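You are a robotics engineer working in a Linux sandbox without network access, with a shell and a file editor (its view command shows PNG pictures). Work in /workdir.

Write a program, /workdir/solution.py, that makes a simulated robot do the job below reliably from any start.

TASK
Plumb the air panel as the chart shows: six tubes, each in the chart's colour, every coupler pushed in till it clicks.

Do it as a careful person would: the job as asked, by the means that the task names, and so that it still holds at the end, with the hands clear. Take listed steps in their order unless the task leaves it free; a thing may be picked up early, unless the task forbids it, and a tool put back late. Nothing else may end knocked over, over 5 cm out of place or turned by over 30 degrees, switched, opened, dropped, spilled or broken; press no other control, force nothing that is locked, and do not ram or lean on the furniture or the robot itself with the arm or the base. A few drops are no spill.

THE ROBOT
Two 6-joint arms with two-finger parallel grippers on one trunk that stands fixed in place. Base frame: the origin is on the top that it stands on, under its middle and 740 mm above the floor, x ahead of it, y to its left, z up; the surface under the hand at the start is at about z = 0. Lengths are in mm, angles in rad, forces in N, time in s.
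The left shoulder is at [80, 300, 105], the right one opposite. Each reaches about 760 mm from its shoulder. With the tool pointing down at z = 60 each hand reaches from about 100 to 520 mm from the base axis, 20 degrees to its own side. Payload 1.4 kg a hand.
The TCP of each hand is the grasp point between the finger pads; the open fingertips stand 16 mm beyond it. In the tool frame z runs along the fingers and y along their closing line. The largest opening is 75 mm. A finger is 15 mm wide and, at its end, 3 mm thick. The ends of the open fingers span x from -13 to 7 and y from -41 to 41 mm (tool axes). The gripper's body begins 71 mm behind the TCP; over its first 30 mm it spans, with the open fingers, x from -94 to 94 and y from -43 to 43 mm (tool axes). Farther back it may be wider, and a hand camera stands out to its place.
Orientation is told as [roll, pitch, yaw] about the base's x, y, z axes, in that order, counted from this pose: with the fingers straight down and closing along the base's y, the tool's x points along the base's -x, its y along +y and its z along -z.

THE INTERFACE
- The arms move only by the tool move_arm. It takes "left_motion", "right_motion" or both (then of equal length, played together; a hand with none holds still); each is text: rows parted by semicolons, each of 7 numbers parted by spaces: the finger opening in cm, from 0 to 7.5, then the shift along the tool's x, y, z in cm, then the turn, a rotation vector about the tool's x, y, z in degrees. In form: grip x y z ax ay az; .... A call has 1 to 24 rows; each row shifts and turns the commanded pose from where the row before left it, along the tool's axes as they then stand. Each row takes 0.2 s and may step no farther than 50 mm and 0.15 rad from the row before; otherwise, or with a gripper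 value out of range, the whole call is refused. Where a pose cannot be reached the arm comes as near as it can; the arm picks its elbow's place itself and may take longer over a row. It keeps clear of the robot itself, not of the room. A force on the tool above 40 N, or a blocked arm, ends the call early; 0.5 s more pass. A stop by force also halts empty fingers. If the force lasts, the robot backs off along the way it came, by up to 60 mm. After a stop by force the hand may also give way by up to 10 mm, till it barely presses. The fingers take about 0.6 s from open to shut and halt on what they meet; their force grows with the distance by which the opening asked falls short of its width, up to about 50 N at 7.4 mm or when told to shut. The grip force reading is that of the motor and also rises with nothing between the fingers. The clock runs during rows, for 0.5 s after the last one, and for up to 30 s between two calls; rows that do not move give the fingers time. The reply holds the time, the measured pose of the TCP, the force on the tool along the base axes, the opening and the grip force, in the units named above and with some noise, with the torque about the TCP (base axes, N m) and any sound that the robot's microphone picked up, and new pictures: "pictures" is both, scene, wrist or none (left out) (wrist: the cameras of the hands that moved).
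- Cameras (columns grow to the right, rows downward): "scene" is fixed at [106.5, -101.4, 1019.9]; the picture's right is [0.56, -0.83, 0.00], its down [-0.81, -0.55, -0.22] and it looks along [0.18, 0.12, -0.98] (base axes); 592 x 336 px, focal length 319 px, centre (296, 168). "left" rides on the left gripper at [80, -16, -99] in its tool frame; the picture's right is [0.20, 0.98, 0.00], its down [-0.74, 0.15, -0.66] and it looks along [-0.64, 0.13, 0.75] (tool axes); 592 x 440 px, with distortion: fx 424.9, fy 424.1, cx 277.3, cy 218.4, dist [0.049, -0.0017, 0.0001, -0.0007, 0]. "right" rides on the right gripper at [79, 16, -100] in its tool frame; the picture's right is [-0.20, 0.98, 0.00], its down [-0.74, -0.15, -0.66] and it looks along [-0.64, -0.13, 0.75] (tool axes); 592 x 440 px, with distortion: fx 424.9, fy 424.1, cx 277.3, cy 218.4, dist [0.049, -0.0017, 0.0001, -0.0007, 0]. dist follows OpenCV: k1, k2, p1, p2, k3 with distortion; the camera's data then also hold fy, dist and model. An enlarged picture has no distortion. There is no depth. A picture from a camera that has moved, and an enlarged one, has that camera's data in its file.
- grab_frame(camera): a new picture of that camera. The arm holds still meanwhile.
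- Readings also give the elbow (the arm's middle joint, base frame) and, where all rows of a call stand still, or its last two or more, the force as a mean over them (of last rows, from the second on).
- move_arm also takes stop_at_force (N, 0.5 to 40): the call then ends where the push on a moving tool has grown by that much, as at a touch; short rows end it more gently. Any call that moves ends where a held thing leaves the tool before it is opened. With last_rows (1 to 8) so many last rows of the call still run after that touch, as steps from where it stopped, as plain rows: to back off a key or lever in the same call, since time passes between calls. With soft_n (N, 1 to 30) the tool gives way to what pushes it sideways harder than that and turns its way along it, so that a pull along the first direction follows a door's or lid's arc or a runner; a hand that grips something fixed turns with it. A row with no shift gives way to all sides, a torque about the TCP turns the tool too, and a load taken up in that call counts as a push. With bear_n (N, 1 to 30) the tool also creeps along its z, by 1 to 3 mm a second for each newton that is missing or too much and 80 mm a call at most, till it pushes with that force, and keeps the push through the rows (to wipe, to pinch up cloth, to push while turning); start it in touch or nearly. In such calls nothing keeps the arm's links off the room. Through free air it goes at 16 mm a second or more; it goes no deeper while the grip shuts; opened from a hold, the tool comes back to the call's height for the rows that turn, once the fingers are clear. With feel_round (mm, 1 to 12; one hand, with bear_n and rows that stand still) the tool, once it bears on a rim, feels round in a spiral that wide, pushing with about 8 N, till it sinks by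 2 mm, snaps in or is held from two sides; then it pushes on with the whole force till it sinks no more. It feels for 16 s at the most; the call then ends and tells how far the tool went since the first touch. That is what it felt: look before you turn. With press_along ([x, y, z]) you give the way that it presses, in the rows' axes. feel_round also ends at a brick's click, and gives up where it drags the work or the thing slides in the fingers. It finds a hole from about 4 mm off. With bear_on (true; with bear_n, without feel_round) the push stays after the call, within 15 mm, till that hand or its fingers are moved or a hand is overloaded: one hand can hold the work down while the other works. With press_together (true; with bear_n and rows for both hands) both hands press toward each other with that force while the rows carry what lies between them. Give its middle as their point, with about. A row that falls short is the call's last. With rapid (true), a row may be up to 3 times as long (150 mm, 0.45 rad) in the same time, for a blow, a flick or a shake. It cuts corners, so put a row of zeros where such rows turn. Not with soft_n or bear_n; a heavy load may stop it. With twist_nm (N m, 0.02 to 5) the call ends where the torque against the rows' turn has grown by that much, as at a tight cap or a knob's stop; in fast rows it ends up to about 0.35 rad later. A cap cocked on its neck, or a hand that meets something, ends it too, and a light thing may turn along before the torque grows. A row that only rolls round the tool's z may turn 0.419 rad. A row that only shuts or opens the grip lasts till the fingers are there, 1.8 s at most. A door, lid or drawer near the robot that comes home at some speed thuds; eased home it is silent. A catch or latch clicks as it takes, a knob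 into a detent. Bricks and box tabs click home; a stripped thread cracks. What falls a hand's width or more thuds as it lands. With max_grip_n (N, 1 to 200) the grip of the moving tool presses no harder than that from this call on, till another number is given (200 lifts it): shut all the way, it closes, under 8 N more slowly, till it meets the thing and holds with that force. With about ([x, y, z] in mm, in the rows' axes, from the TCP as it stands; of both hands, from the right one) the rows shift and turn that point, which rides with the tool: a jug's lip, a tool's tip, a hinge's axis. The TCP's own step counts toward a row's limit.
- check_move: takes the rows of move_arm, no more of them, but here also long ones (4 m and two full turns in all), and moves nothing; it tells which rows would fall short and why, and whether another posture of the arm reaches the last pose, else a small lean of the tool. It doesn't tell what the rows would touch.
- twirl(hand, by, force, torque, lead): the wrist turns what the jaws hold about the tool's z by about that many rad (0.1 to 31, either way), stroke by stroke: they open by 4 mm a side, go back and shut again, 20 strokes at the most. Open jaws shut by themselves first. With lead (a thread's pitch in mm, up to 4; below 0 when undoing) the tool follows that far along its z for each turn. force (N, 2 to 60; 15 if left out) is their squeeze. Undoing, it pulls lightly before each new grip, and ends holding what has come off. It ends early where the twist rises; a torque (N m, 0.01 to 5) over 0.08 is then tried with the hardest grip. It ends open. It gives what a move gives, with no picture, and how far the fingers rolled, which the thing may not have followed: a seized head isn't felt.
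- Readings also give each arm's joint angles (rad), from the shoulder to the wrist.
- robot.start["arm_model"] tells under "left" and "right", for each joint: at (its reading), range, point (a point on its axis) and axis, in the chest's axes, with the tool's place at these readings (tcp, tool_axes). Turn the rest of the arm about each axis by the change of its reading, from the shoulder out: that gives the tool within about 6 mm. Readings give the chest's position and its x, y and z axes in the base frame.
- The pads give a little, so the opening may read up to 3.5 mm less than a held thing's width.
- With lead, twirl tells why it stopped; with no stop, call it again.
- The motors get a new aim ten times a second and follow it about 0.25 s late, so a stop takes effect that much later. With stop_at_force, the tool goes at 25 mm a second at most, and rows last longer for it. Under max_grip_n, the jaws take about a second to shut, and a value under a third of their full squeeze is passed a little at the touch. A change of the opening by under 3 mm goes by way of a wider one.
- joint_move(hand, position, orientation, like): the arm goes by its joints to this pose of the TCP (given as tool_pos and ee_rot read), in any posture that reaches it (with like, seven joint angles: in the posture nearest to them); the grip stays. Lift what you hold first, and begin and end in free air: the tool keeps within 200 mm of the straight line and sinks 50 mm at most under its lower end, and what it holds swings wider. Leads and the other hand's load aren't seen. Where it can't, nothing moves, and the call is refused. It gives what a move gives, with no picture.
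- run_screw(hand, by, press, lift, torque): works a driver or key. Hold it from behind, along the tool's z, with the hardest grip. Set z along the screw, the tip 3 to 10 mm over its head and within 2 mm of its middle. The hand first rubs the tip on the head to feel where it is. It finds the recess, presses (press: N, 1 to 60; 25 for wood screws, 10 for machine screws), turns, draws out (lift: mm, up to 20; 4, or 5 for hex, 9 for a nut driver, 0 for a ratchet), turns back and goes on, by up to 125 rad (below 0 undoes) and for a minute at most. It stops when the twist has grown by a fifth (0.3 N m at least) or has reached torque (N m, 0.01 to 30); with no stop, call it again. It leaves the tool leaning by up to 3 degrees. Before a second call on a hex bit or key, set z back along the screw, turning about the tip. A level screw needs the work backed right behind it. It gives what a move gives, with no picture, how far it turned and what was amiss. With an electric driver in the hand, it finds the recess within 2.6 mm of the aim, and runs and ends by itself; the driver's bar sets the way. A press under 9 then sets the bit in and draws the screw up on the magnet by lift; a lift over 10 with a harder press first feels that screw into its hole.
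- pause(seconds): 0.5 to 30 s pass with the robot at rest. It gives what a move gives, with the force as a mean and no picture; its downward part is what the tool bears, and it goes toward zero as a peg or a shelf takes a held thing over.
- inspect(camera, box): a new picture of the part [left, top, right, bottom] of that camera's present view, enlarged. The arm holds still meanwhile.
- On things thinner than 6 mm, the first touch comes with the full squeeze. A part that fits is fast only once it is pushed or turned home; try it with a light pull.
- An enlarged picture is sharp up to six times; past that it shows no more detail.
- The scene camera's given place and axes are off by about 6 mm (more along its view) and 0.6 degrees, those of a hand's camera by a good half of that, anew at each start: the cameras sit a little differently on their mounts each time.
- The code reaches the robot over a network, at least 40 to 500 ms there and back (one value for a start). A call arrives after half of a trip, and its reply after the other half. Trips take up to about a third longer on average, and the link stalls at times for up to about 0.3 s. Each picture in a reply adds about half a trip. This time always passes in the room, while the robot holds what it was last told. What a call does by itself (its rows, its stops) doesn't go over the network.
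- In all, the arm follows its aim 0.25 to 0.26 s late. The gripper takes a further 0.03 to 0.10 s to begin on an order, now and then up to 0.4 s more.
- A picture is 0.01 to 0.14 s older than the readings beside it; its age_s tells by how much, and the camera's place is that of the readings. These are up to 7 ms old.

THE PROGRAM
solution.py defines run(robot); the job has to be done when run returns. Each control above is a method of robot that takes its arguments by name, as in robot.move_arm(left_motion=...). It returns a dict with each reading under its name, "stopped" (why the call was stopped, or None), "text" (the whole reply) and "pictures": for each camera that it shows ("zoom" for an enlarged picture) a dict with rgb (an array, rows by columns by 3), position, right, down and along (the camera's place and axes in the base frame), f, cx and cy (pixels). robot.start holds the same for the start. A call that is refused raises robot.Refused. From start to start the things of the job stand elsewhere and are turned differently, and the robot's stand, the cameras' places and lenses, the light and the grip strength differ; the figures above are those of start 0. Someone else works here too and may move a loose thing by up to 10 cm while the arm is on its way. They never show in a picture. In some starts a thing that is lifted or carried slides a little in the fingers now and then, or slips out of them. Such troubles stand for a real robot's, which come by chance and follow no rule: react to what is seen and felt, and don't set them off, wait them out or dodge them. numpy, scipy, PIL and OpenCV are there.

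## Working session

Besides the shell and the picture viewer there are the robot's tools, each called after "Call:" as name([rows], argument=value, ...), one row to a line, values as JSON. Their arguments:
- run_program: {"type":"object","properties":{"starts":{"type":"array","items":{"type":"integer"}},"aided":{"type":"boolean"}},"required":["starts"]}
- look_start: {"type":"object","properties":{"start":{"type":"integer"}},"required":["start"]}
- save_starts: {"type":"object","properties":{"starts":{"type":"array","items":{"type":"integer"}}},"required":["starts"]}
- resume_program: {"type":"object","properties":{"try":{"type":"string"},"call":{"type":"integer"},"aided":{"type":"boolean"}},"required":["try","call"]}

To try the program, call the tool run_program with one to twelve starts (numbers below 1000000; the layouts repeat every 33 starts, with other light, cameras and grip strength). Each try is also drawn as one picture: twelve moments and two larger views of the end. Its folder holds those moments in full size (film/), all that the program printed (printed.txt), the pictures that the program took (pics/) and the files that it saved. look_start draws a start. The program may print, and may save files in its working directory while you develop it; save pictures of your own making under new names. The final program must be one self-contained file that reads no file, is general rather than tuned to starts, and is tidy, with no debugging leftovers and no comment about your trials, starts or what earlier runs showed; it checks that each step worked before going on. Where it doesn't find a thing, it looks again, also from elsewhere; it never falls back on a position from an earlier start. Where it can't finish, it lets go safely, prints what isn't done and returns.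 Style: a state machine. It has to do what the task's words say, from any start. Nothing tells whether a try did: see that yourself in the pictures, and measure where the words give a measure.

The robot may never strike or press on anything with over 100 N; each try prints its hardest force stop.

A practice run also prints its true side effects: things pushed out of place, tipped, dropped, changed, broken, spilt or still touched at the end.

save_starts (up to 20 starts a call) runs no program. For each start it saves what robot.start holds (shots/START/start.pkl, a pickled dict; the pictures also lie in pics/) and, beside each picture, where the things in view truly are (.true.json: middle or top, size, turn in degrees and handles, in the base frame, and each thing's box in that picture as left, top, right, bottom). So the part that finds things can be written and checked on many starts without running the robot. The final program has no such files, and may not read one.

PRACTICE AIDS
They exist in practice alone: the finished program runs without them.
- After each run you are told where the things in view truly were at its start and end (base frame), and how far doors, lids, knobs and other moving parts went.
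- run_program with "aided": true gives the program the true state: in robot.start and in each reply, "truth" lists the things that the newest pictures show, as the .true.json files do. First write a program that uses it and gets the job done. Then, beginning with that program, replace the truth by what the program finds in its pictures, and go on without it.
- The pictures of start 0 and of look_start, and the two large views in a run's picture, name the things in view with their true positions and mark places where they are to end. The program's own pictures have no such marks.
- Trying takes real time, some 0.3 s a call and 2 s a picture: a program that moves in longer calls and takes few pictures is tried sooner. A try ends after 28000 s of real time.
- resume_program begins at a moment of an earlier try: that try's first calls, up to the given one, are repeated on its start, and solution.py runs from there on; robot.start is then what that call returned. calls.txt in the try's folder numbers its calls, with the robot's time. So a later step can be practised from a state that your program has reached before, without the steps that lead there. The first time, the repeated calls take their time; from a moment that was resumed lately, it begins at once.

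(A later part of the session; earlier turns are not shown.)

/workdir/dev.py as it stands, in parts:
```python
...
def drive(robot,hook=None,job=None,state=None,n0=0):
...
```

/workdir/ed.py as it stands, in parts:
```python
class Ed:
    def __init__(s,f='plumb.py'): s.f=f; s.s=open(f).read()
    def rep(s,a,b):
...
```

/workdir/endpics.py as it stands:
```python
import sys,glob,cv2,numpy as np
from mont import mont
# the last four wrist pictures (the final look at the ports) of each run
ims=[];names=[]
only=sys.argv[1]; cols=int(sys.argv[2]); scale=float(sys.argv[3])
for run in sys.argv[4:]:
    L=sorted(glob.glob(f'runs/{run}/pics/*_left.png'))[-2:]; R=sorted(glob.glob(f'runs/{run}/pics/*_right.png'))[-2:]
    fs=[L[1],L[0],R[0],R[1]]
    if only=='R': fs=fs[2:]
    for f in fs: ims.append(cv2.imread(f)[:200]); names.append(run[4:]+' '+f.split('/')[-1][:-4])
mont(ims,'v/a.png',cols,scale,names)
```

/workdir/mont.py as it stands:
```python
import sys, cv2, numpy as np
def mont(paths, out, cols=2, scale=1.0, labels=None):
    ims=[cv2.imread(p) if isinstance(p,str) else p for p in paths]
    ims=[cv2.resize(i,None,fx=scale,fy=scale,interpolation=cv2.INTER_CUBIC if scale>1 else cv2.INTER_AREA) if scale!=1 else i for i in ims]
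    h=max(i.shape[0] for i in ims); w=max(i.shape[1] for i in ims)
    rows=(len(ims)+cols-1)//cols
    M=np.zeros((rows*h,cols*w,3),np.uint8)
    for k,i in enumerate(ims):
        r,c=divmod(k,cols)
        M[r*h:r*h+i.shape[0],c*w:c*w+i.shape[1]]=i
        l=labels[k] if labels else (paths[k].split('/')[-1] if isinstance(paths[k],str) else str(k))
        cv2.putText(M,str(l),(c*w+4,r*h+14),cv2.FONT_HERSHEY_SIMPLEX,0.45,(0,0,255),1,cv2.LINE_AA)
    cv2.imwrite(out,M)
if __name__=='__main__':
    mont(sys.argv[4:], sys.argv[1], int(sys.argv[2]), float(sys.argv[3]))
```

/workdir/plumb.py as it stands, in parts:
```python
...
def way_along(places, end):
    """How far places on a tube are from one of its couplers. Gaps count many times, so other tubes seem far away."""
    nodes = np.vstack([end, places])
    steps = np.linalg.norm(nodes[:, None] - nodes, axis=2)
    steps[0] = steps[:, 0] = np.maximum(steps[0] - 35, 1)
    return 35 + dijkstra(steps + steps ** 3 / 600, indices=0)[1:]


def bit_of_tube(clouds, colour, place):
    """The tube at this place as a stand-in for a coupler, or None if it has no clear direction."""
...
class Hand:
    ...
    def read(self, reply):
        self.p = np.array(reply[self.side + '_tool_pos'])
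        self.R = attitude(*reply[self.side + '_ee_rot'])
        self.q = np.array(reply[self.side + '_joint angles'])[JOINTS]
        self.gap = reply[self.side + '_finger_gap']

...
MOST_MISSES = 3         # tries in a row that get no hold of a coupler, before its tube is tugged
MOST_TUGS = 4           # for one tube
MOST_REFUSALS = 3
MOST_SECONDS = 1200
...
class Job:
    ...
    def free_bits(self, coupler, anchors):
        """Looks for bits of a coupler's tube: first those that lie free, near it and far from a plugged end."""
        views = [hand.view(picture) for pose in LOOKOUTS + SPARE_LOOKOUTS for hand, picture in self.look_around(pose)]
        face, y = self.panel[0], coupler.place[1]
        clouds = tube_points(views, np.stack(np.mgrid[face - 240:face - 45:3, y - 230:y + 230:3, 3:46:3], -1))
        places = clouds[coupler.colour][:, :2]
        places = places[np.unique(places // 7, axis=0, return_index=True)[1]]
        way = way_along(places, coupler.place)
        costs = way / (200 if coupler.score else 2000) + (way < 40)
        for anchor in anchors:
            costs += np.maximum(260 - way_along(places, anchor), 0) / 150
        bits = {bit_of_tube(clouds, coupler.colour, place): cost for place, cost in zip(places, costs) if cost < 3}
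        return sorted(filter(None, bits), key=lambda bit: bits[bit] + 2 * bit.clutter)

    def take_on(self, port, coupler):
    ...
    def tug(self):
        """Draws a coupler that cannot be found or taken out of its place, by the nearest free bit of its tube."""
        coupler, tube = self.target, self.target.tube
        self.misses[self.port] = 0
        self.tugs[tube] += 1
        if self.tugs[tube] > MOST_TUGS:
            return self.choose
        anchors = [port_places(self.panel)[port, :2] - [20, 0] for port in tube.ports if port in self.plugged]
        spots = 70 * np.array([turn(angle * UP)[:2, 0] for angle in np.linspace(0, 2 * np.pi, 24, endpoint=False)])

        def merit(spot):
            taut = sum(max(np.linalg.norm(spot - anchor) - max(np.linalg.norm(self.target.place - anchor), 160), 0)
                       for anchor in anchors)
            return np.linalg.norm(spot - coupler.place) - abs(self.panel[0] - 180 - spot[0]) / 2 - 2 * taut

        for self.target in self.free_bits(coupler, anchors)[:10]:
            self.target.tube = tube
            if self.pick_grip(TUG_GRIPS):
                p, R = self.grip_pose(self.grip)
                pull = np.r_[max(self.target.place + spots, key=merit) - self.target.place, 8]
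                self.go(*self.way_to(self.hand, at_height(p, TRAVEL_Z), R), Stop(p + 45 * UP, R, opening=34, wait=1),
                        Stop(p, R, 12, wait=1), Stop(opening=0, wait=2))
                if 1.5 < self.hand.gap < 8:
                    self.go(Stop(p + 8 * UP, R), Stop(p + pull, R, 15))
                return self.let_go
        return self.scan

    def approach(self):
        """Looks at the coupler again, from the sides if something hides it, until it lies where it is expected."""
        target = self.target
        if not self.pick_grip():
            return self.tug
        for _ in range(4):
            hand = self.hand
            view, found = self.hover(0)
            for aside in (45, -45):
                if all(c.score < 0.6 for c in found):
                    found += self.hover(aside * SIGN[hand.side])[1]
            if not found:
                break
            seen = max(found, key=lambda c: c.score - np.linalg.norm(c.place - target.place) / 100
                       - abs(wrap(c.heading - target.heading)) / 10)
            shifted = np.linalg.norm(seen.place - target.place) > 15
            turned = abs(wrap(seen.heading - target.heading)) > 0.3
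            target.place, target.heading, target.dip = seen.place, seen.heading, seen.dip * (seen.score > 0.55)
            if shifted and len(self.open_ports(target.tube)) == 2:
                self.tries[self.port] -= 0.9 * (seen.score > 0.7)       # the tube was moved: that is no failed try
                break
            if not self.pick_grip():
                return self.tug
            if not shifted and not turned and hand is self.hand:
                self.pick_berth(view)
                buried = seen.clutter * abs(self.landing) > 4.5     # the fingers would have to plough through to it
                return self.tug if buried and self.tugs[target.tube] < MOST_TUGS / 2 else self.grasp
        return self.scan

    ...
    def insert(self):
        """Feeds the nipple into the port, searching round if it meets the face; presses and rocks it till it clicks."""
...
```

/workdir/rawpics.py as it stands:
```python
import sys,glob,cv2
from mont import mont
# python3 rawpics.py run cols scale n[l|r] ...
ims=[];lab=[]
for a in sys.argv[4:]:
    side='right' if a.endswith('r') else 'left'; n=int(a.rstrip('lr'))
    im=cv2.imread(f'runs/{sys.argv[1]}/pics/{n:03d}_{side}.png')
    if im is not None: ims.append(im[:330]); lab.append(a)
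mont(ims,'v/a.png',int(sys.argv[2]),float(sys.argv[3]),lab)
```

Call:
run_program(starts=[1211,1212,1213,1214,1215,1216,1217,1218,1219,1220,1221])

```text
start 1211: the program ran to its end; ended at 306 s after 151 calls; force stops 0; side effects: none; picture: runs/068_start1211/film.png
truly, at the start (base frame, mm): black air tube middle [264.0, 297.0, 4.0]; black coupler middle [367.0, 331.0, 7.0], turned -89.0 degrees; black coupler middle [369.0, 267.0, 7.0], turned -89.0 degrees; blue air tube middle [180.0, 202.0, 4.0]; blue coupler middle [287.0, 185.0, 7.0], turned -116.0 degrees; blue coupler middle [259.0, 128.0, 7.0], turned -116.0 degrees; yellow air tube middle [219.0, 44.0, 4.0]; yellow coupler middle [328.0, 57.0, 7.0], turned -100.0 degrees; yellow coupler middle [317.0, -6.0, 7.0], turned -100.0 degrees; blue air tube middle [264.0, -124.0, 4.0]; blue coupler middle [352.0, -61.0, 7.0], turned -71.0 degrees; blue coupler middle [374.0, -121.0, 7.0], turned -71.0 degrees; yellow air tube middle [225.0, -158.0, 6.0]; yellow coupler middle [338.0, -158.0, 8.0], turned -103.0 degrees; yellow coupler middle [309.0, -224.0, 7.0], turned -108.0 degrees; black air tube middle [253.0, -257.0, 4.0]
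truly, at the end (base frame, mm): black air tube middle [344.0, 195.0, 27.0]; black coupler middle [435.0, 300.0, 40.0], turned -90.0 degrees; black coupler middle [435.0, 90.0, 40.0], turned -90.0 degrees; blue air tube middle [338.0, 135.0, 23.0]; blue coupler middle [435.0, 220.0, 40.0], turned -90.0 degrees; blue coupler middle [435.0, 50.0, 40.0], turned -90.0 degrees; yellow air tube middle [338.0, 90.0, 22.0]; yellow coupler middle [435.0, 170.0, 40.0], turned -90.0 degrees; yellow coupler middle [435.0, 10.0, 40.0], turned -90.0 degrees; blue air tube middle [338.0, -110.0, 21.0]; blue coupler middle [435.0, -30.0, 40.0], turned -90.0 degrees; blue coupler middle [435.0, -190.0, 40.0], turned -90.0 degrees; yellow air tube middle [339.0, -155.0, 24.0]; yellow coupler middle [435.0, -70.0, 40.0], turned -90.0 degrees; yellow coupler middle [435.0, -240.0, 40.0], turned -90.0 degrees; black air tube middle [344.0, -220.0, 27.0]

start 1212: the program ran to its end; ended at 308 s after 150 calls; force stops 0; side effects: none; picture: runs/068_start1212/film.png
truly, at the start (base frame, mm): black air tube middle [279.0, 268.0, 4.0]; black coupler middle [375.0, 319.0, 7.0], turned -79.0 degrees; black coupler middle [387.0, 256.0, 7.0], turned -79.0 degrees; blue air tube middle [261.0, 165.0, 5.0]; blue coupler middle [355.0, 218.0, 7.0], turned -77.0 degrees; blue coupler middle [371.0, 157.0, 8.0], turned -79.0 degrees; yellow air tube middle [263.0, 128.0, 6.0]; yellow coupler middle [371.0, 102.0, 7.0], turned -121.0 degrees; yellow coupler middle [334.0, 48.0, 7.0], turned -118.0 degrees; blue air tube middle [272.0, -102.0, 4.0]; blue coupler middle [364.0, -44.0, 7.0], turned -75.0 degrees; blue coupler middle [381.0, -106.0, 7.0], turned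 -75.0 degrees; yellow air tube middle [233.0, -250.0, 4.0]; yellow coupler middle [305.0, -167.0, 7.0], turned -58.0 degrees; yellow coupler middle [338.0, -222.0, 7.0], turned -58.0 degrees; black air tube middle [262.0, -377.0, 4.0]
truly, at the end (base frame, mm): black air tube middle [344.0, 195.0, 27.0]; black coupler middle [435.0, 300.0, 40.0], turned -90.0 degrees; black coupler middle [435.0, 90.0, 40.0], turned -90.0 degrees; blue air tube middle [339.0, 134.0, 21.0]; blue coupler middle [435.0, 220.0, 40.0], turned -90.0 degrees; blue coupler middle [435.0, 50.0, 40.0], turned -90.0 degrees; yellow air tube middle [337.0, 90.0, 23.0]; yellow coupler middle [435.0, 170.0, 40.0], turned -90.0 degrees; yellow coupler middle [435.0, 10.0, 40.0], turned -90.0 degrees; blue air tube middle [338.0, -110.0, 21.0]; blue coupler middle [435.0, -30.0, 40.0], turned -90.0 degrees; blue coupler middle [435.0, -190.0, 40.0], turned -90.0 degrees; yellow air tube middle [339.0, -155.0, 23.0]; yellow coupler middle [435.0, -70.0, 40.0], turned -90.0 degrees; yellow coupler middle [435.0, -240.0, 40.0], turned -90.0 degrees; black air tube middle [344.0, -215.0, 26.0]

start 1213: the program ran to its end; ended at 324 s after 146 calls; force stops 0; side effects: none; picture: runs/068_start1213/film.png
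truly, at the start (base frame, mm): black air tube middle [281.0, 284.0, 4.0]; black coupler middle [381.0, 326.0, 7.0], turned -84.0 degrees; black coupler middle [387.0, 263.0, 7.0], turned -84.0 degrees; blue air tube middle [239.0, 159.0, 4.0]; blue coupler middle [346.0, 181.0, 7.0], turned -96.0 degrees; blue coupler middle [339.0, 118.0, 7.0], turned -96.0 degrees; yellow air tube middle [272.0, 10.0, 4.0]; yellow coupler middle [377.0, 40.0, 7.0], turned -92.0 degrees; yellow coupler middle [375.0, -24.0, 7.0], turned -92.0 degrees; blue air tube middle [283.0, -164.0, 4.0]; blue coupler middle [363.0, -89.0, 7.0], turned -64.0 degrees; blue coupler middle [391.0, -147.0, 7.0], turned -64.0 degrees; yellow air tube middle [245.0, -217.0, 6.0]; yellow coupler middle [353.0, -233.0, 7.0], turned -116.0 degrees; yellow coupler middle [326.0, -291.0, 7.0], turned -116.0 degrees; black air tube middle [205.0, -383.0, 4.0]
truly, at the end (base frame, mm): black air tube middle [344.0, 145.0, 27.0]; black coupler middle [435.0, 250.0, 40.0], turned -90.0 degrees; black coupler middle [435.0, 40.0, 40.0], turned -90.0 degrees; blue air tube middle [338.0, 85.0, 23.0]; blue coupler middle [435.0, 170.0, 40.0], turned -90.0 degrees; blue coupler middle [435.0, 0.0, 40.0], turned -90.0 degrees; yellow air tube middle [338.0, 40.0, 21.0]; yellow coupler middle [435.0, 120.0, 40.0], turned -90.0 degrees; yellow coupler middle [435.0, -40.0, 40.0], turned -90.0 degrees; blue air tube middle [338.0, -161.0, 21.0]; blue coupler middle [435.0, -80.0, 40.0], turned -90.0 degrees; blue coupler middle [435.0, -240.0, 40.0], turned -90.0 degrees; yellow air tube middle [339.0, -205.0, 23.0]; yellow coupler middle [435.0, -120.0, 40.0], turned -90.0 degrees; yellow coupler middle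 [435.0, -290.0, 40.0], turned -90.0 degrees; black air tube middle [344.0, -265.0, 27.0]

start 1214: the program ran to its end; ended at 328 s after 157 calls; force stops 0; side effects: none; picture: runs/068_start1214/film.png
truly, at the start (base frame, mm): black air tube middle [278.0, 356.0, 4.0]; black coupler middle [376.0, 403.0, 7.0], turned -82.0 degrees; black coupler middle [385.0, 340.0, 7.0], turned -82.0 degrees; blue air tube middle [223.0, 253.0, 4.0]; blue coupler middle [333.0, 250.0, 7.0], turned -109.0 degrees; blue coupler middle [312.0, 189.0, 7.0], turned -109.0 degrees; yellow air tube middle [221.0, 80.0, 5.0]; yellow coupler middle [316.0, 135.0, 7.0], turned -74.0 degrees; yellow coupler middle [327.0, 77.0, 8.0], turned -73.0 degrees; blue air tube middle [235.0, 23.0, 5.0]; blue coupler middle [344.0, 31.0, 7.0], turned -102.0 degrees; blue coupler middle [331.0, -30.0, 7.0], turned -103.0 degrees; yellow air tube middle [294.0, -160.0, 4.0]; yellow coupler middle [398.0, -128.0, 7.0], turned -90.0 degrees; yellow coupler middle [398.0, -192.0, 7.0], turned -90.0 degrees; black air tube middle [248.0, -348.0, 4.0]
truly, at the end (base frame, mm): black air tube middle [344.0, 244.0, 25.0]; black coupler middle [435.0, 350.0, 40.0], turned -90.0 degrees; black coupler middle [435.0, 140.0, 40.0], turned -90.0 degrees; blue air tube middle [339.0, 185.0, 22.0]; blue coupler middle [435.0, 270.0, 40.0], turned -90.0 degrees; blue coupler middle [435.0, 100.0, 40.0], turned -90.0 degrees; yellow air tube middle [344.0, 118.0, 22.0]; yellow coupler middle [435.0, 220.0, 40.0], turned -90.0 degrees; yellow coupler middle [435.0, 60.0, 40.0], turned -90.0 degrees; blue air tube middle [347.0, -31.0, 26.0]; blue coupler middle [435.0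, 20.0, 40.0], turned -90.0 degrees; blue coupler middle [435.0, -140.0, 40.0], turned -90.0 degrees; yellow air tube middle [338.0, -105.0, 25.0]; yellow coupler middle [435.0, -20.0, 40.0], turned -90.0 degrees; yellow coupler middle [435.0, -190.0, 40.0], turned -90.0 degrees; black air tube middle [344.0, -164.0, 27.0]

start 1215: the program ran to its end; ended at 283 s after 151 calls; force stops 0; side effects: none; picture: runs/068_start1215/film.png
truly, at the start (base frame, mm): black air tube middle [243.0, 454.0, 4.0]; black coupler middle [351.0, 436.0, 7.0], turned -117.0 degrees; black coupler middle [322.0, 379.0, 7.0], turned -117.0 degrees; blue air tube middle [280.0, 235.0, 4.0]; blue coupler middle [378.0, 282.0, 7.0], turned -82.0 degrees; blue coupler middle [387.0, 218.0, 7.0], turned -82.0 degrees; yellow air tube middle [247.0, 108.0, 6.0]; yellow coupler middle [346.0, 163.0, 7.0], turned -73.0 degrees; yellow coupler middle [349.0, 105.0, 7.0], turned -73.0 degrees; blue air tube middle [253.0, 38.0, 6.0]; blue coupler middle [356.0, 63.0, 7.0], turned -95.0 degrees; blue coupler middle [359.0, 0.0, 7.0], turned -96.0 degrees; yellow air tube middle [209.0, -132.0, 4.0]; yellow coupler middle [302.0, -76.0, 7.0], turned -76.0 degrees; yellow coupler middle [318.0, -138.0, 7.0], turned -76.0 degrees; black air tube middle [255.0, -212.0, 4.0]
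truly, at the end (base frame, mm): black air tube middle [344.0, 294.0, 27.0]; black coupler middle [435.0, 400.0, 40.0], turned -90.0 degrees; black coupler middle [435.0, 190.0, 40.0], turned -90.0 degrees; blue air tube middle [339.0, 235.0, 21.0]; blue coupler middle [435.0, 320.0, 40.0], turned -90.0 degrees; blue coupler middle [435.0, 150.0, 40.0], turned -90.0 degrees; yellow air tube middle [343.0, 167.0, 26.0]; yellow coupler middle [435.0, 270.0, 39.0], turned -89.0 degrees; yellow coupler middle [435.0, 110.0, 40.0], turned -90.0 degrees; blue air tube middle [347.0, 18.0, 22.0]; blue coupler middle [435.0, 70.0, 40.0], turned -91.0 degrees; blue coupler middle [435.0, -90.0, 40.0], turned -91.0 degrees; yellow air tube middle [339.0, -55.0, 22.0]; yellow coupler middle [435.0, 30.0, 40.0], turned -90.0 degrees; yellow coupler middle [435.0, -140.0, 40.0], turned -90.0 degrees; black air tube middle [344.0, -115.0, 26.0]

start 1216: the program ran to its end; ended at 593 s after 273 calls; force stops 0; side effects: none; picture: runs/068_start1216/film.png
truly, at the start (base frame, mm): black air tube middle [198.0, 291.0, 4.0]; black coupler middle [305.0, 314.0, 7.0], turned -95.0 degrees; black coupler middle [300.0, 250.0, 7.0], turned -95.0 degrees; blue air tube middle [283.0, 209.0, 4.0]; blue coupler middle [396.0, 199.0, 7.0], turned -121.0 degrees; blue coupler middle [363.0, 144.0, 7.0], turned -121.0 degrees; yellow air tube middle [280.0, 64.0, 4.0]; yellow coupler middle [389.0, 61.0, 7.0], turned -109.0 degrees; yellow coupler middle [369.0, 0.0, 7.0], turned -109.0 degrees; blue air tube middle [278.0, -104.0, 4.0]; blue coupler middle [378.0, -64.0, 7.0], turned -83.0 degrees; blue coupler middle [385.0, -127.0, 7.0], turned -83.0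 degrees; yellow air tube middle [183.0, -216.0, 7.0]; yellow coupler middle [273.0, -150.0, 7.0], turned -71.0 degrees; yellow coupler middle [288.0, -210.0, 7.0], turned -69.0 degrees; black air tube middle [230.0, -290.0, 6.0]
truly, at the end (base frame, mm): black air tube middle [344.0, 194.0, 27.0]; black coupler middle [435.0, 300.0, 40.0], turned -90.0 degrees; black coupler middle [435.0, 90.0, 40.0], turned -90.0 degrees; blue air tube middle [340.0, 126.0, 21.0]; blue coupler middle [435.0, 220.0, 40.0], turned -90.0 degrees; blue coupler middle [435.0, 50.0, 39.0], turned -90.0 degrees; yellow air tube middle [337.0, 90.0, 23.0]; yellow coupler middle [435.0, 170.0, 39.0], turned -90.0 degrees; yellow coupler middle [435.0, 10.0, 40.0], turned -90.0 degrees; blue air tube middle [338.0, -108.0, 21.0]; blue coupler middle [435.0, -30.0, 40.0], turned -89.0 degrees; blue coupler middle [435.0, -190.0, 40.0], turned -90.0 degrees; yellow air tube middle [339.0, -161.0, 26.0]; yellow coupler middle [435.0, -70.0, 40.0], turned -90.0 degrees; yellow coupler middle [435.0, -240.0, 40.0], turned -90.0 degrees; black air tube middle [318.0, -275.0, 18.0]
Not done: the black tube is not plugged into X.

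start 1217: the program ran to its end; ended at 276 s after 157 calls; force stops 0; side effects: none; picture: runs/068_start1217/film.png
truly, at the start (base frame, mm): black air tube middle [188.0, 189.0, 5.0]; black coupler middle [277.0, 267.0, 8.0], turned -62.0 degrees; black coupler middle [297.0, 172.0, 7.0], turned -78.0 degrees; blue air tube middle [291.0, 252.0, 4.0]; blue coupler middle [398.0, 230.0, 7.0], turned -119.0 degrees; blue coupler middle [366.0, 174.0, 7.0], turned -117.0 degrees; yellow air tube middle [262.0, 112.0, 4.0]; yellow coupler middle [377.0, 109.0, 7.0], turned -119.0 degrees; yellow coupler middle [345.0, 54.0, 7.0], turned -119.0 degrees; blue air tube middle [266.0, -42.0, 4.0]; blue coupler middle [374.0, -24.0, 7.0], turned -97.0 degrees; blue coupler middle [366.0, -87.0, 7.0], turned -97.0 degrees; yellow air tube middle [221.0, -210.0, 4.0]; yellow coupler middle [326.0, -182.0, 7.0], turned -92.0 degrees; yellow coupler middle [324.0, -246.0, 7.0], turned -92.0 degrees; black air tube middle [282.0, -398.0, 4.0]
truly, at the end (base frame, mm): black air tube middle [345.0, 182.0, 32.0]; black coupler middle [435.0, 299.0, 40.0], turned -88.0 degrees; black coupler middle [435.0, 90.0, 40.0], turned -90.0 degrees; blue air tube middle [342.0, 148.0, 24.0]; blue coupler middle [435.0, 220.0, 40.0], turned -90.0 degrees; blue coupler middle [435.0, 50.0, 40.0], turned -91.0 degrees; yellow air tube middle [339.0, 79.0, 21.0]; yellow coupler middle [435.0, 170.0, 40.0], turned -90.0 degrees; yellow coupler middle [435.0, 10.0, 40.0], turned -90.0 degrees; blue air tube middle [338.0, -110.0, 21.0]; blue coupler middle [435.0, -30.0, 40.0], turned -90.0 degrees; blue coupler middle [435.0, -190.0, 39.0], turned -90.0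 degrees; yellow air tube middle [339.0, -155.0, 23.0]; yellow coupler middle [435.0, -70.0, 40.0], turned -90.0 degrees; yellow coupler middle [435.0, -240.0, 40.0], turned -90.0 degrees; black air tube middle [344.0, -215.0, 26.0]

start 1218: the program ran to its end; ended at 412 s after 205 calls; force stops 0; side effects: none; picture: runs/068_start1218/film.png
truly, at the start (base frame, mm): black air tube middle [190.0, 147.0, 5.0]; black coupler middle [285.0, 202.0, 8.0], turned -78.0 degrees; black coupler middle [299.0, 138.0, 7.0], turned -77.0 degrees; blue air tube middle [287.0, 205.0, 4.0]; blue coupler middle [396.0, 208.0, 7.0], turned -105.0 degrees; blue coupler middle [379.0, 146.0, 7.0], turned -105.0 degrees; yellow air tube middle [276.0, 24.0, 4.0]; yellow coupler middle [378.0, 64.0, 7.0], turned -85.0 degrees; yellow coupler middle [383.0, 1.0, 7.0], turned -85.0 degrees; blue air tube middle [257.0, -159.0, 4.0]; blue coupler middle [355.0, -111.0, 7.0], turned -81.0 degrees; blue coupler middle [365.0, -174.0, 7.0], turned -81.0 degrees; yellow air tube middle [271.0, -272.0, 4.0]; yellow coupler middle [370.0, -235.0, 7.0], turned -82.0 degrees; yellow coupler middle [379.0, -299.0, 7.0], turned -82.0 degrees; black air tube middle [196.0, -338.0, 4.0]
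truly, at the end (base frame, mm): black air tube middle [346.0, 132.0, 28.0]; black coupler middle [435.0, 250.0, 40.0], turned -90.0 degrees; black coupler middle [435.0, 40.0, 40.0], turned -91.0 degrees; blue air tube middle [341.0, 101.0, 28.0]; blue coupler middle [435.0, 170.0, 40.0], turned -89.0 degrees; blue coupler middle [435.0, 0.0, 40.0], turned -91.0 degrees; yellow air tube middle [338.0, 40.0, 21.0]; yellow coupler middle [435.0, 120.0, 40.0], turned -90.0 degrees; yellow coupler middle [435.0, -40.0, 40.0], turned -90.0 degrees; blue air tube middle [338.0, -159.0, 21.0]; blue coupler middle [435.0, -80.0, 40.0], turned -90.0 degrees; blue coupler middle [435.0, -240.0, 40.0], turned -91.0 degrees; yellow air tube middle [339.0, -200.0, 24.0]; yellow coupler middle [435.0, -120.0, 40.0], turned -90.0 degrees; yellow coupler middle [435.0, -290.0, 40.0], turned -90.0 degrees; black air tube middle [344.0, -264.0, 27.0]

start 1219: the program ran to its end; ended at 309 s after 146 calls; force stops 0; side effects: none; picture: runs/068_start1219/film.png
truly, at the start (base frame, mm): black air tube middle [196.0, 258.0, 4.0]; black coupler middle [278.0, 331.0, 7.0], turned -65.0 degrees; black coupler middle [304.0, 273.0, 7.0], turned -65.0 degrees; blue air tube middle [297.0, 170.0, 4.0]; blue coupler middle [405.0, 183.0, 7.0], turned -100.0 degrees; blue coupler middle [394.0, 120.0, 7.0], turned -100.0 degrees; yellow air tube middle [239.0, 11.0, 4.0]; yellow coupler middle [310.0, 94.0, 7.0], turned -57.0 degrees; yellow coupler middle [344.0, 40.0, 7.0], turned -57.0 degrees; blue air tube middle [259.0, -106.0, 4.0]; blue coupler middle [342.0, -36.0, 7.0], turned -66.0 degrees; blue coupler middle [367.0, -95.0, 7.0], turned -67.0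 degrees; yellow air tube middle [222.0, -169.0, 6.0]; yellow coupler middle [332.0, -178.0, 7.0], turned -110.0 degrees; yellow coupler middle [306.0, -236.0, 7.0], turned -111.0 degrees; black air tube middle [271.0, -327.0, 4.0]
truly, at the end (base frame, mm): black air tube middle [344.0, 195.0, 27.0]; black coupler middle [435.0, 300.0, 40.0], turned -90.0 degrees; black coupler middle [435.0, 90.0, 40.0], turned -90.0 degrees; blue air tube middle [338.0, 136.0, 23.0]; blue coupler middle [435.0, 220.0, 40.0], turned -90.0 degrees; blue coupler middle [435.0, 50.0, 40.0], turned -90.0 degrees; yellow air tube middle [338.0, 91.0, 21.0]; yellow coupler middle [435.0, 170.0, 40.0], turned -91.0 degrees; blue air tube middle [338.0, -110.0, 21.0]; blue coupler middle [435.0, -190.0, 40.0], turned -90.0 degrees; yellow air tube middle [339.0, -155.0, 23.0]; yellow coupler middle [435.0, -240.0, 40.0], turned -91.0 degrees; black air tube middle [344.0, -214.0, 26.0]; black coupler middle [435.0, -320.0, 40.0], turned -90.0 degrees; cable tie carton middle [380.0, 570.0, 33.0], turned -94.0 degrees; thread tape carton middle [380.0, -590.0, 38.0], turned -85.0 degrees

start 1220: the program ran to its end; ended at 347 s after 160 calls; force stops 0; side effects: none; picture: runs/068_start1220/film.png
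truly, at the start (base frame, mm): black air tube middle [227.0, 186.0, 4.0]; black coupler middle [332.0, 215.0, 7.0], turned -92.0 degrees; black coupler middle [330.0, 151.0, 7.0], turned -92.0 degrees; blue air tube middle [219.0, 50.0, 4.0]; blue coupler middle [323.0, 85.0, 7.0], turned -89.0 degrees; blue coupler middle [324.0, 21.0, 7.0], turned -89.0 degrees; yellow air tube middle [270.0, -79.0, 4.0]; yellow coupler middle [367.0, -32.0, 7.0], turned -78.0 degrees; yellow coupler middle [380.0, -95.0, 7.0], turned -78.0 degrees; blue air tube middle [233.0, -183.0, 4.0]; blue coupler middle [319.0, -116.0, 7.0], turned -69.0 degrees; blue coupler middle [342.0, -175.0, 7.0], turned -69.0 degrees; yellow air tube middle [208.0, -333.0, 6.0]; yellow coupler middle [280.0, -244.0, 7.0], turned -52.0 degrees; yellow coupler middle [309.0, -306.0, 7.0], turned -55.0 degrees; black air tube middle [276.0, -381.0, 4.0]
truly, at the end (base frame, mm): black air tube middle [344.0, 94.0, 27.0]; black coupler middle [435.0, 200.0, 40.0], turned -90.0 degrees; black coupler middle [435.0, -10.0, 40.0], turned -90.0 degrees; blue air tube middle [339.0, 35.0, 21.0]; blue coupler middle [435.0, 120.0, 40.0], turned -90.0 degrees; blue coupler middle [435.0, -50.0, 39.0], turned -90.0 degrees; yellow air tube middle [338.0, -6.0, 23.0]; yellow coupler middle [435.0, 70.0, 40.0], turned -90.0 degrees; yellow coupler middle [435.0, -90.0, 40.0], turned -90.0 degrees; blue air tube middle [338.0, -210.0, 21.0]; blue coupler middle [435.0, -130.0, 40.0], turned -90.0 degrees; blue coupler middle [435.0, -290.0, 40.0], turned -90.0 degrees; yellow air tube middle [338.0, -257.0, 23.0]; yellow coupler middle [435.0, -171.0, 40.0], turned -88.0 degrees; yellow coupler middle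 [435.0, -340.0, 40.0], turned -90.0 degrees; black air tube middle [344.0, -315.0, 27.0]

start 1221: the program ran to its end; ended at 348 s after 157 calls; force stops 0; side effects: none; picture: runs/068_start1221/film.png
truly, at the start (base frame, mm): black air tube middle [247.0, 371.0, 4.0]; black coupler middle [356.0, 369.0, 7.0], turned -108.0 degrees; black coupler middle [337.0, 308.0, 7.0], turned -108.0 degrees; blue air tube middle [179.0, 155.0, 6.0]; blue coupler middle [285.0, 186.0, 7.0], turned -90.0 degrees; blue coupler middle [281.0, 122.0, 8.0], turned -90.0 degrees; yellow air tube middle [272.0, 102.0, 4.0]; yellow coupler middle [380.0, 117.0, 7.0], turned -100.0 degrees; yellow coupler middle [370.0, 54.0, 7.0], turned -99.0 degrees; blue air tube middle [226.0, -80.0, 4.0]; blue coupler middle [328.0, -41.0, 7.0], turned -86.0 degrees; blue coupler middle [333.0, -104.0, 7.0], turned -86.0 degrees; yellow air tube middle [271.0, -228.0, 7.0]; yellow coupler middle [368.0, -184.0, 7.0], turned -83.0 degrees; yellow coupler middle [376.0, -248.0, 7.0], turned -83.0 degrees; black air tube middle [201.0, -239.0, 4.0]
truly, at the end (base frame, mm): black air tube middle [344.0, 195.0, 27.0]; black coupler middle [435.0, 300.0, 40.0], turned -90.0 degrees; black coupler middle [435.0, 90.0, 40.0], turned -90.0 degrees; blue air tube middle [338.0, 135.0, 24.0]; blue coupler middle [435.0, 220.0, 40.0], turned -90.0 degrees; blue coupler middle [435.0, 50.0, 40.0], turned -90.0 degrees; yellow air tube middle [338.0, 91.0, 21.0]; yellow coupler middle [435.0, 170.0, 40.0], turned -90.0 degrees; yellow coupler middle [435.0, 10.0, 40.0], turned -91.0 degrees; blue air tube middle [338.0, -109.0, 21.0]; blue coupler middle [435.0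, -30.0, 40.0], turned -90.0 degrees; blue coupler middle [435.0, -190.0, 40.0], turned -90.0 degrees; yellow air tube middle [340.0, -155.0, 24.0]; yellow coupler middle [435.0, -70.0, 40.0], turned -90.0 degrees; yellow coupler middle [435.0, -240.0, 40.0], turned -90.0 degrees; black air tube middle [343.0, -215.0, 27.0]
```

```bash
cd /workdir && for d in runs/068_*; do echo -n "$(wc -c < $d/printed.txt) "; done; python3 endpics.py A 4 0.54 $(ls runs | grep ^068)
```

```text
0 0 0 0 0 48 0 0 0 0 0 
```

View /workdir/v/a.png

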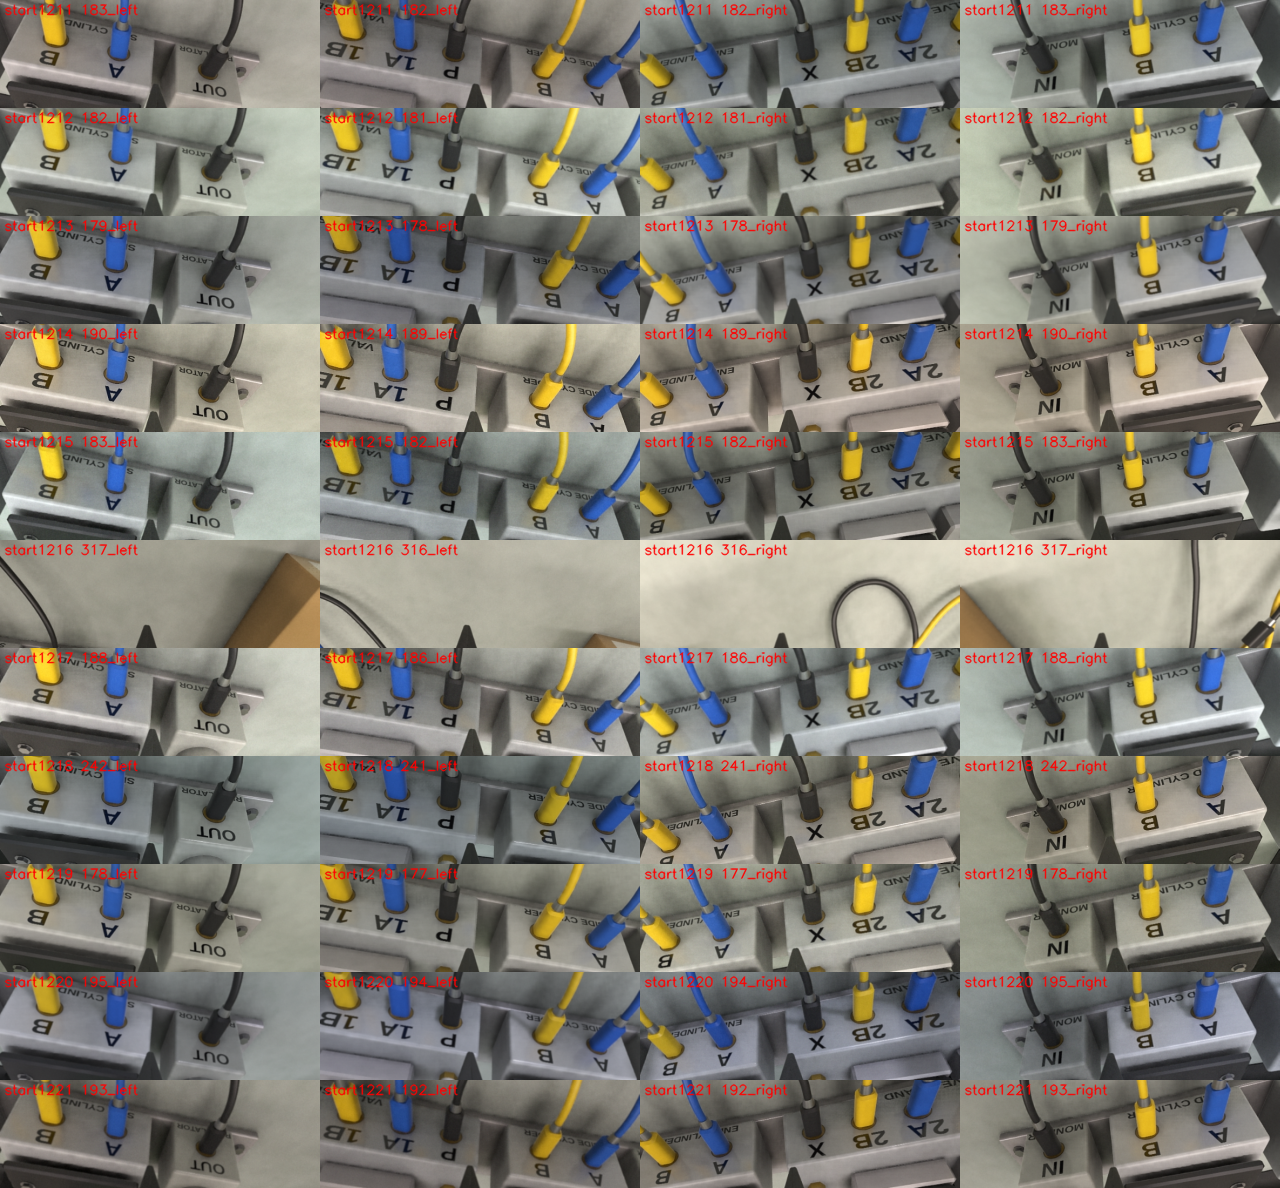

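```bash
cd /workdir && ls runs/068_start1216/pics | grep png | sed 's/.png//; s/_left/l/; s/_right/r/' | tr '\n' ' ' && echo && awk 'NR>130{printf "%s:%s%s%s ", $1,$2,($4=="check_move"?"c":""),$5}' runs/068_start1216/calls.txt; python3 rawpics.py 068_start1216 5 0.43 $(ls runs/068_start1216/pics | grep right.png | sed 's/_right.png/r/; s/^0*//' | awk '$1+0>140' | head -55 | tr '\n' ' ')
```

```text
000l 000r 000_scene 001l 001r 002l 002r 003l 003r 005l 005r 006l 006r 007l 007r 009l 009r 012l 017l 024l 026l 031l 039r 046r 054r 056r 061r 069l 072l 074l 081l 088l 090l 095l 102r 109r 116r 118r 124r 131r 132l 132r 133l 133r 135l 135r 137l 142l 148l 150l 154l 161r 166r 172r 174r 176r 178r 180r 182r 190l 190r 191l 191r 192l 192r 194l 194r 195l 195r 196l 196r 197l 197r 198l 198r 199l 199r 200l 200r 201l 201r 203l 203r 212l 212r 213l 213r 214l 214r 215l 215r 216l 216r 217l 217r 218l 218r 220l 220r 221l 221r 222l 222r 223l 223r 224l 224r 225l 225r 226l 226r 227l 227r 228l 228r 230l 230r 231l 231r 232l 232r 233l 233r 234l 234r 235l 235r 236l 236r 237l 237r 238l 238r 240l 240r 241l 241r 242l 242r 243l 243r 249l 249r 251l 251r 252l 252r 253l 253r 254l 254r 255l 255r 256l 256r 257l 257r 258l 258r 259l 259r 260l 260r 261l 261r 263l 263r 269l 269r 270l 270r 271l 271r 272l 272r 273l 273r 275l 275r 276l 276r 277l 277r 278l 278r 279l 279r 280l 280r 281l 281r 282l 282r 289l 289r 290l 290r 291l 291r 292l 292r 295r 297r 299r 300l 300r 301l 301r 302l 302r 304l 304r 307r 309r 311r 312l 312r 313l 313r 314l 314r 315l 315r 316l 316r 317l 317r 
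131:278.1c 132:279.6 133:282.3 134:286.2 135:287.9 136:290.8 137:295.7 138:296.1c 139:299.1 140:300.5c 141:301.6 142:302.8c 143:304.1 144:305.4c 145:306.9 146:308.0c 147:309.1 148:310.2c 149:311.5 150:312.5c 151:312.9c 152:315.2 153:316.3 154:319.0 155:322.1 156:325.4 157:327.6 158:330.0 159:333.3 160:335.2 161:337.4 162:339.2 163:341.2 164:343.3 165:345.6 166:347.7 167:350.0 168:353.4 169:353.9c 170:358.0 171:360.1 172:363.2 173:366.1 174:368.8 175:370.9 176:373.1 177:375.5 178:377.6 179:380.2 180:383.1 181:386.5 182:389.0 183:391.2 184:394.2 185:396.3 186:399.7 187:402.0 188:404.2 189:406.2 190:408.6 191:411.5 192:415.0 193:417.4 194:419.7 195:422.3 196:424.2 197:426.3 198:428.6 199:430.6 200:432.7 201:434.8 202:436.9 203:439.0 204:442.9 205:443.3c 206:448.0 207:450.1 208:453.2 209:455.3 210:457.8 211:460.0 212:462.3 213:465.3 214:467.2 215:469.3 216:471.2 217:473.3 218:475.4 219:477.4 220:479.5 221:481.8 222:485.5 223:485.9c 224:490.6 225:492.7 226:495.8 227:497.9 228:499.9 229:502.6 230:504.7 231:507.8 232:509.7 233:511.8 234:513.7 235:515.8 236:517.9 237:519.9 238:522.0 239:524.1 240:527.9 241:528.3c 242:533.3 243:535.4 244:538.5 245:540.6 246:542.9 247:545.2 248:547.3 249:549.9 250:550.3c 251:552.3 252:553.3c 253:554.4 254:555.4c 255:556.6 256:559.6 257:562.0 258:564.4 259:566.5 260:568.9 261:569.2c 262:571.1 263:572.1c 264:573.2 265:574.1c 266:575.4 267:578.2 268:580.2 269:583.6 270:585.9 271:588.1 272:590.1 273:592.6 
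```

View /workdir/v/a.png

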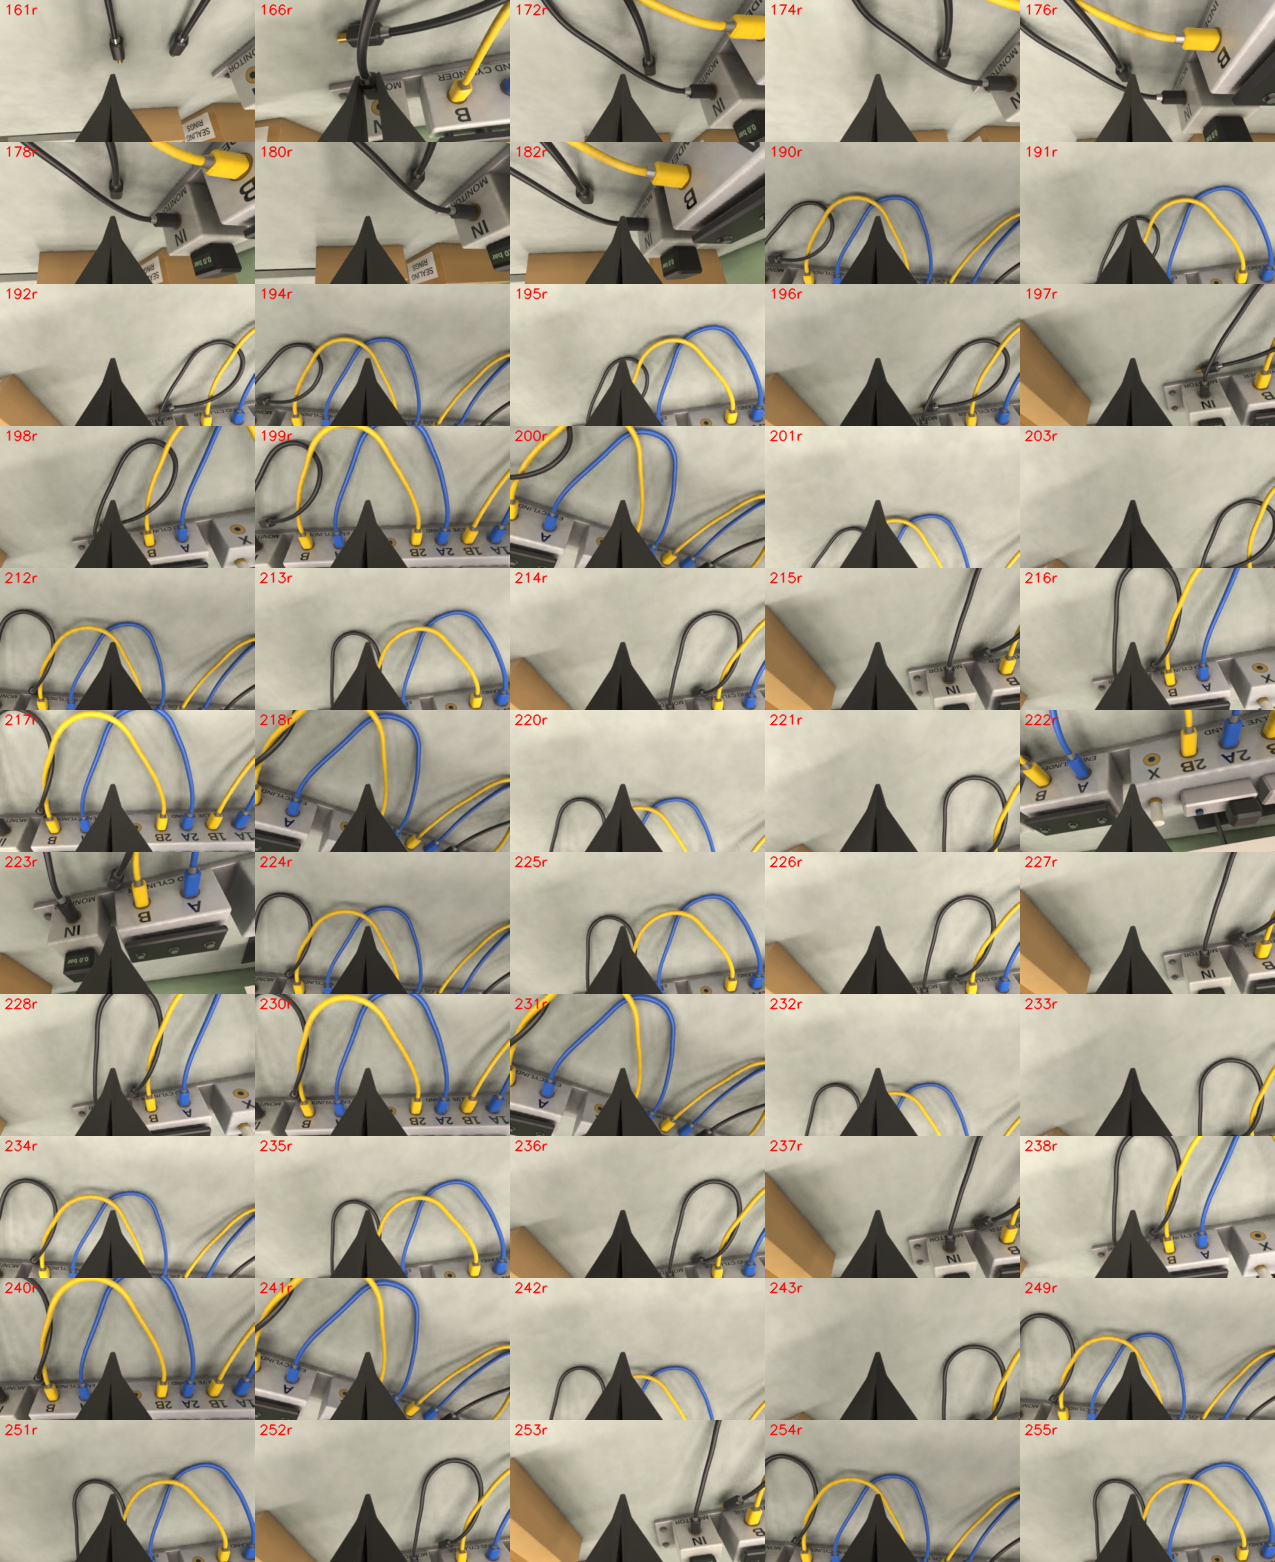

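```bash
cd /workdir && python3 rawpics.py 068_start1216 4 0.54 263r 269r 271r 272r 273r 289r 290r 291r 292r 295r 297r 299r 300r 302r 304r 307r 309r 311r 313r 314r 315r 317r; ls runs/068_start1216/film
```

```text
00_0s.png
01_28s.png
02_53s.png
03_88s.png
04_116s.png
05_148s.png
06_187s.png
07_234s.png
08_296s.png
09_387s.png
10_480s.png
11_593s.png
```

View /workdir/v/a.png

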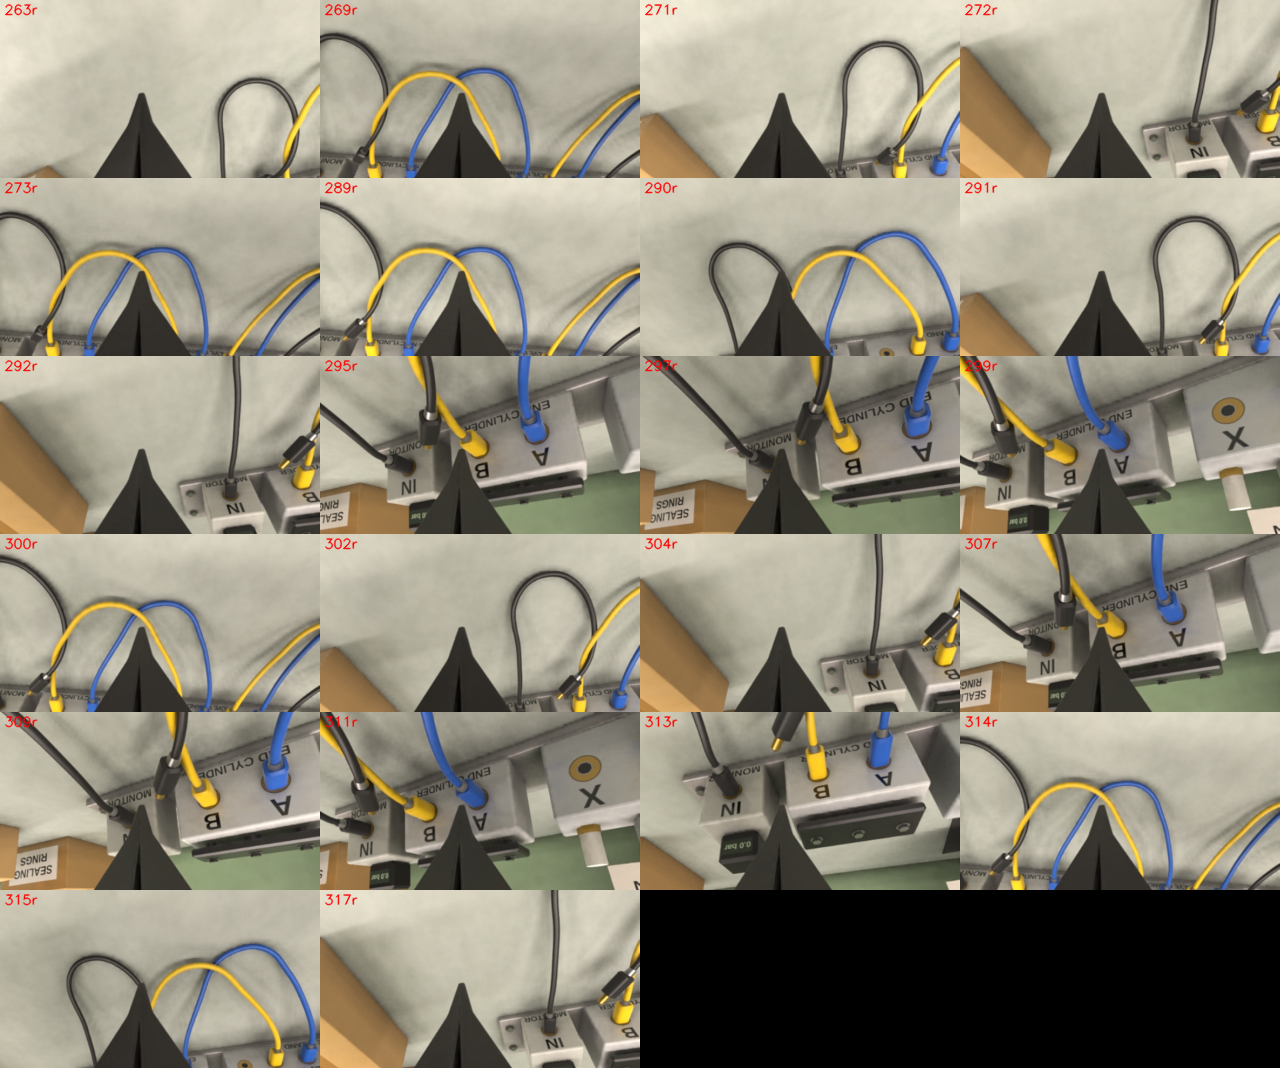

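```bash
cd /workdir && python3 - <<'EOF'
s=open('plumb.py').read()
def rep(a,b):
    global s
    assert s.count(a)==1,a
    s=s.replace(a,b)
rep("MOST_TUGS = 4           # for one tube\n","MOST_TUGS = 8           # for one tube\nMOST_UNBURYINGS = 2     # tugs for a coupler that is seen and within reach, but lies under other tubes\n")
rep("self.tugs[target.tube] < MOST_TUGS / 2","self.tugs[target.tube] < MOST_UNBURYINGS")
rep('''        """Looks for bits of a coupler's tube: first those that lie free, near it and far from a plugged end."""
''','''        """Looks for bits of a coupler's tube: first those that lie free, near it and far from a plugged end.

        With each comes how far from that end it may be drawn.
        """
''')
rep('''        costs = way / (200 if coupler.score else 2000) + (way < 40)
        for anchor in anchors:
            costs += np.maximum(260 - way_along(places, anchor), 0) / 150
        bits = {bit_of_tube(clouds, coupler.colour, place): cost for place, cost in zip(places, costs) if cost < 3}
        return sorted(filter(None, bits), key=lambda bit: bits[bit] + 2 * bit.clutter)
''','''        tether = np.min([np.full(len(places), 300.0)] + [way_along(places, anchor) for anchor in anchors], axis=0)
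        costs = way / (200 if coupler.score else 2000) + (way < 40) + (300 - tether) / 150
        bits = {bit_of_tube(clouds, coupler.colour, places[i]): i for i in np.flatnonzero(costs < 3)}
        best = sorted(filter(None, bits), key=lambda bit: costs[bits[bit]] + 2 * bit.clutter)
        return [(bit, max(tether[bits[bit]] - 60, 160)) for bit in best]
''')
rep('''        """Draws a coupler that cannot be found or taken out of its place, by the nearest free bit of its tube."""
''','''        """Draws a coupler that cannot be taken out of its place by a free bit of its tube; an unseen one is drawn
        away from the panel."""
''')
rep('''        def merit(spot):
            taut = sum(max(np.linalg.norm(spot - anchor) - max(np.linalg.norm(self.target.place - anchor), 160), 0)
                       for anchor in anchors)
            return np.linalg.norm(spot - coupler.place) - abs(self.panel[0] - 180 - spot[0]) / 2 - 2 * taut

        for self.target in self.free_bits(coupler, anchors)[:10]:
''','''        def merit(spot):
            taut = sum(max(np.linalg.norm(spot - anchor) - max(np.linalg.norm(self.target.place - anchor), slack), 0)
                       for anchor in anchors)
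            out = self.panel[0] - spot[0]
            gain = np.linalg.norm(spot - coupler.place) if coupler.score else out
            return gain - abs(out - 180) / 2 - 2 * taut - 2 * max(out - 260, 0)

        for self.target, slack in self.free_bits(coupler, anchors)[:10]:
''')
open('plumb.py','w').write(s)
EOF
awk 'length>120' plumb.py; cp plumb.py plumb_v17.py
cat > solution.py <<'EOF'
import sys; sys.path.insert(0,'/workdir')
import dev
def run(robot): dev.drive(robot, hook=lambda job,name: name=='choose')
EOF
```

```text
(no output)
```

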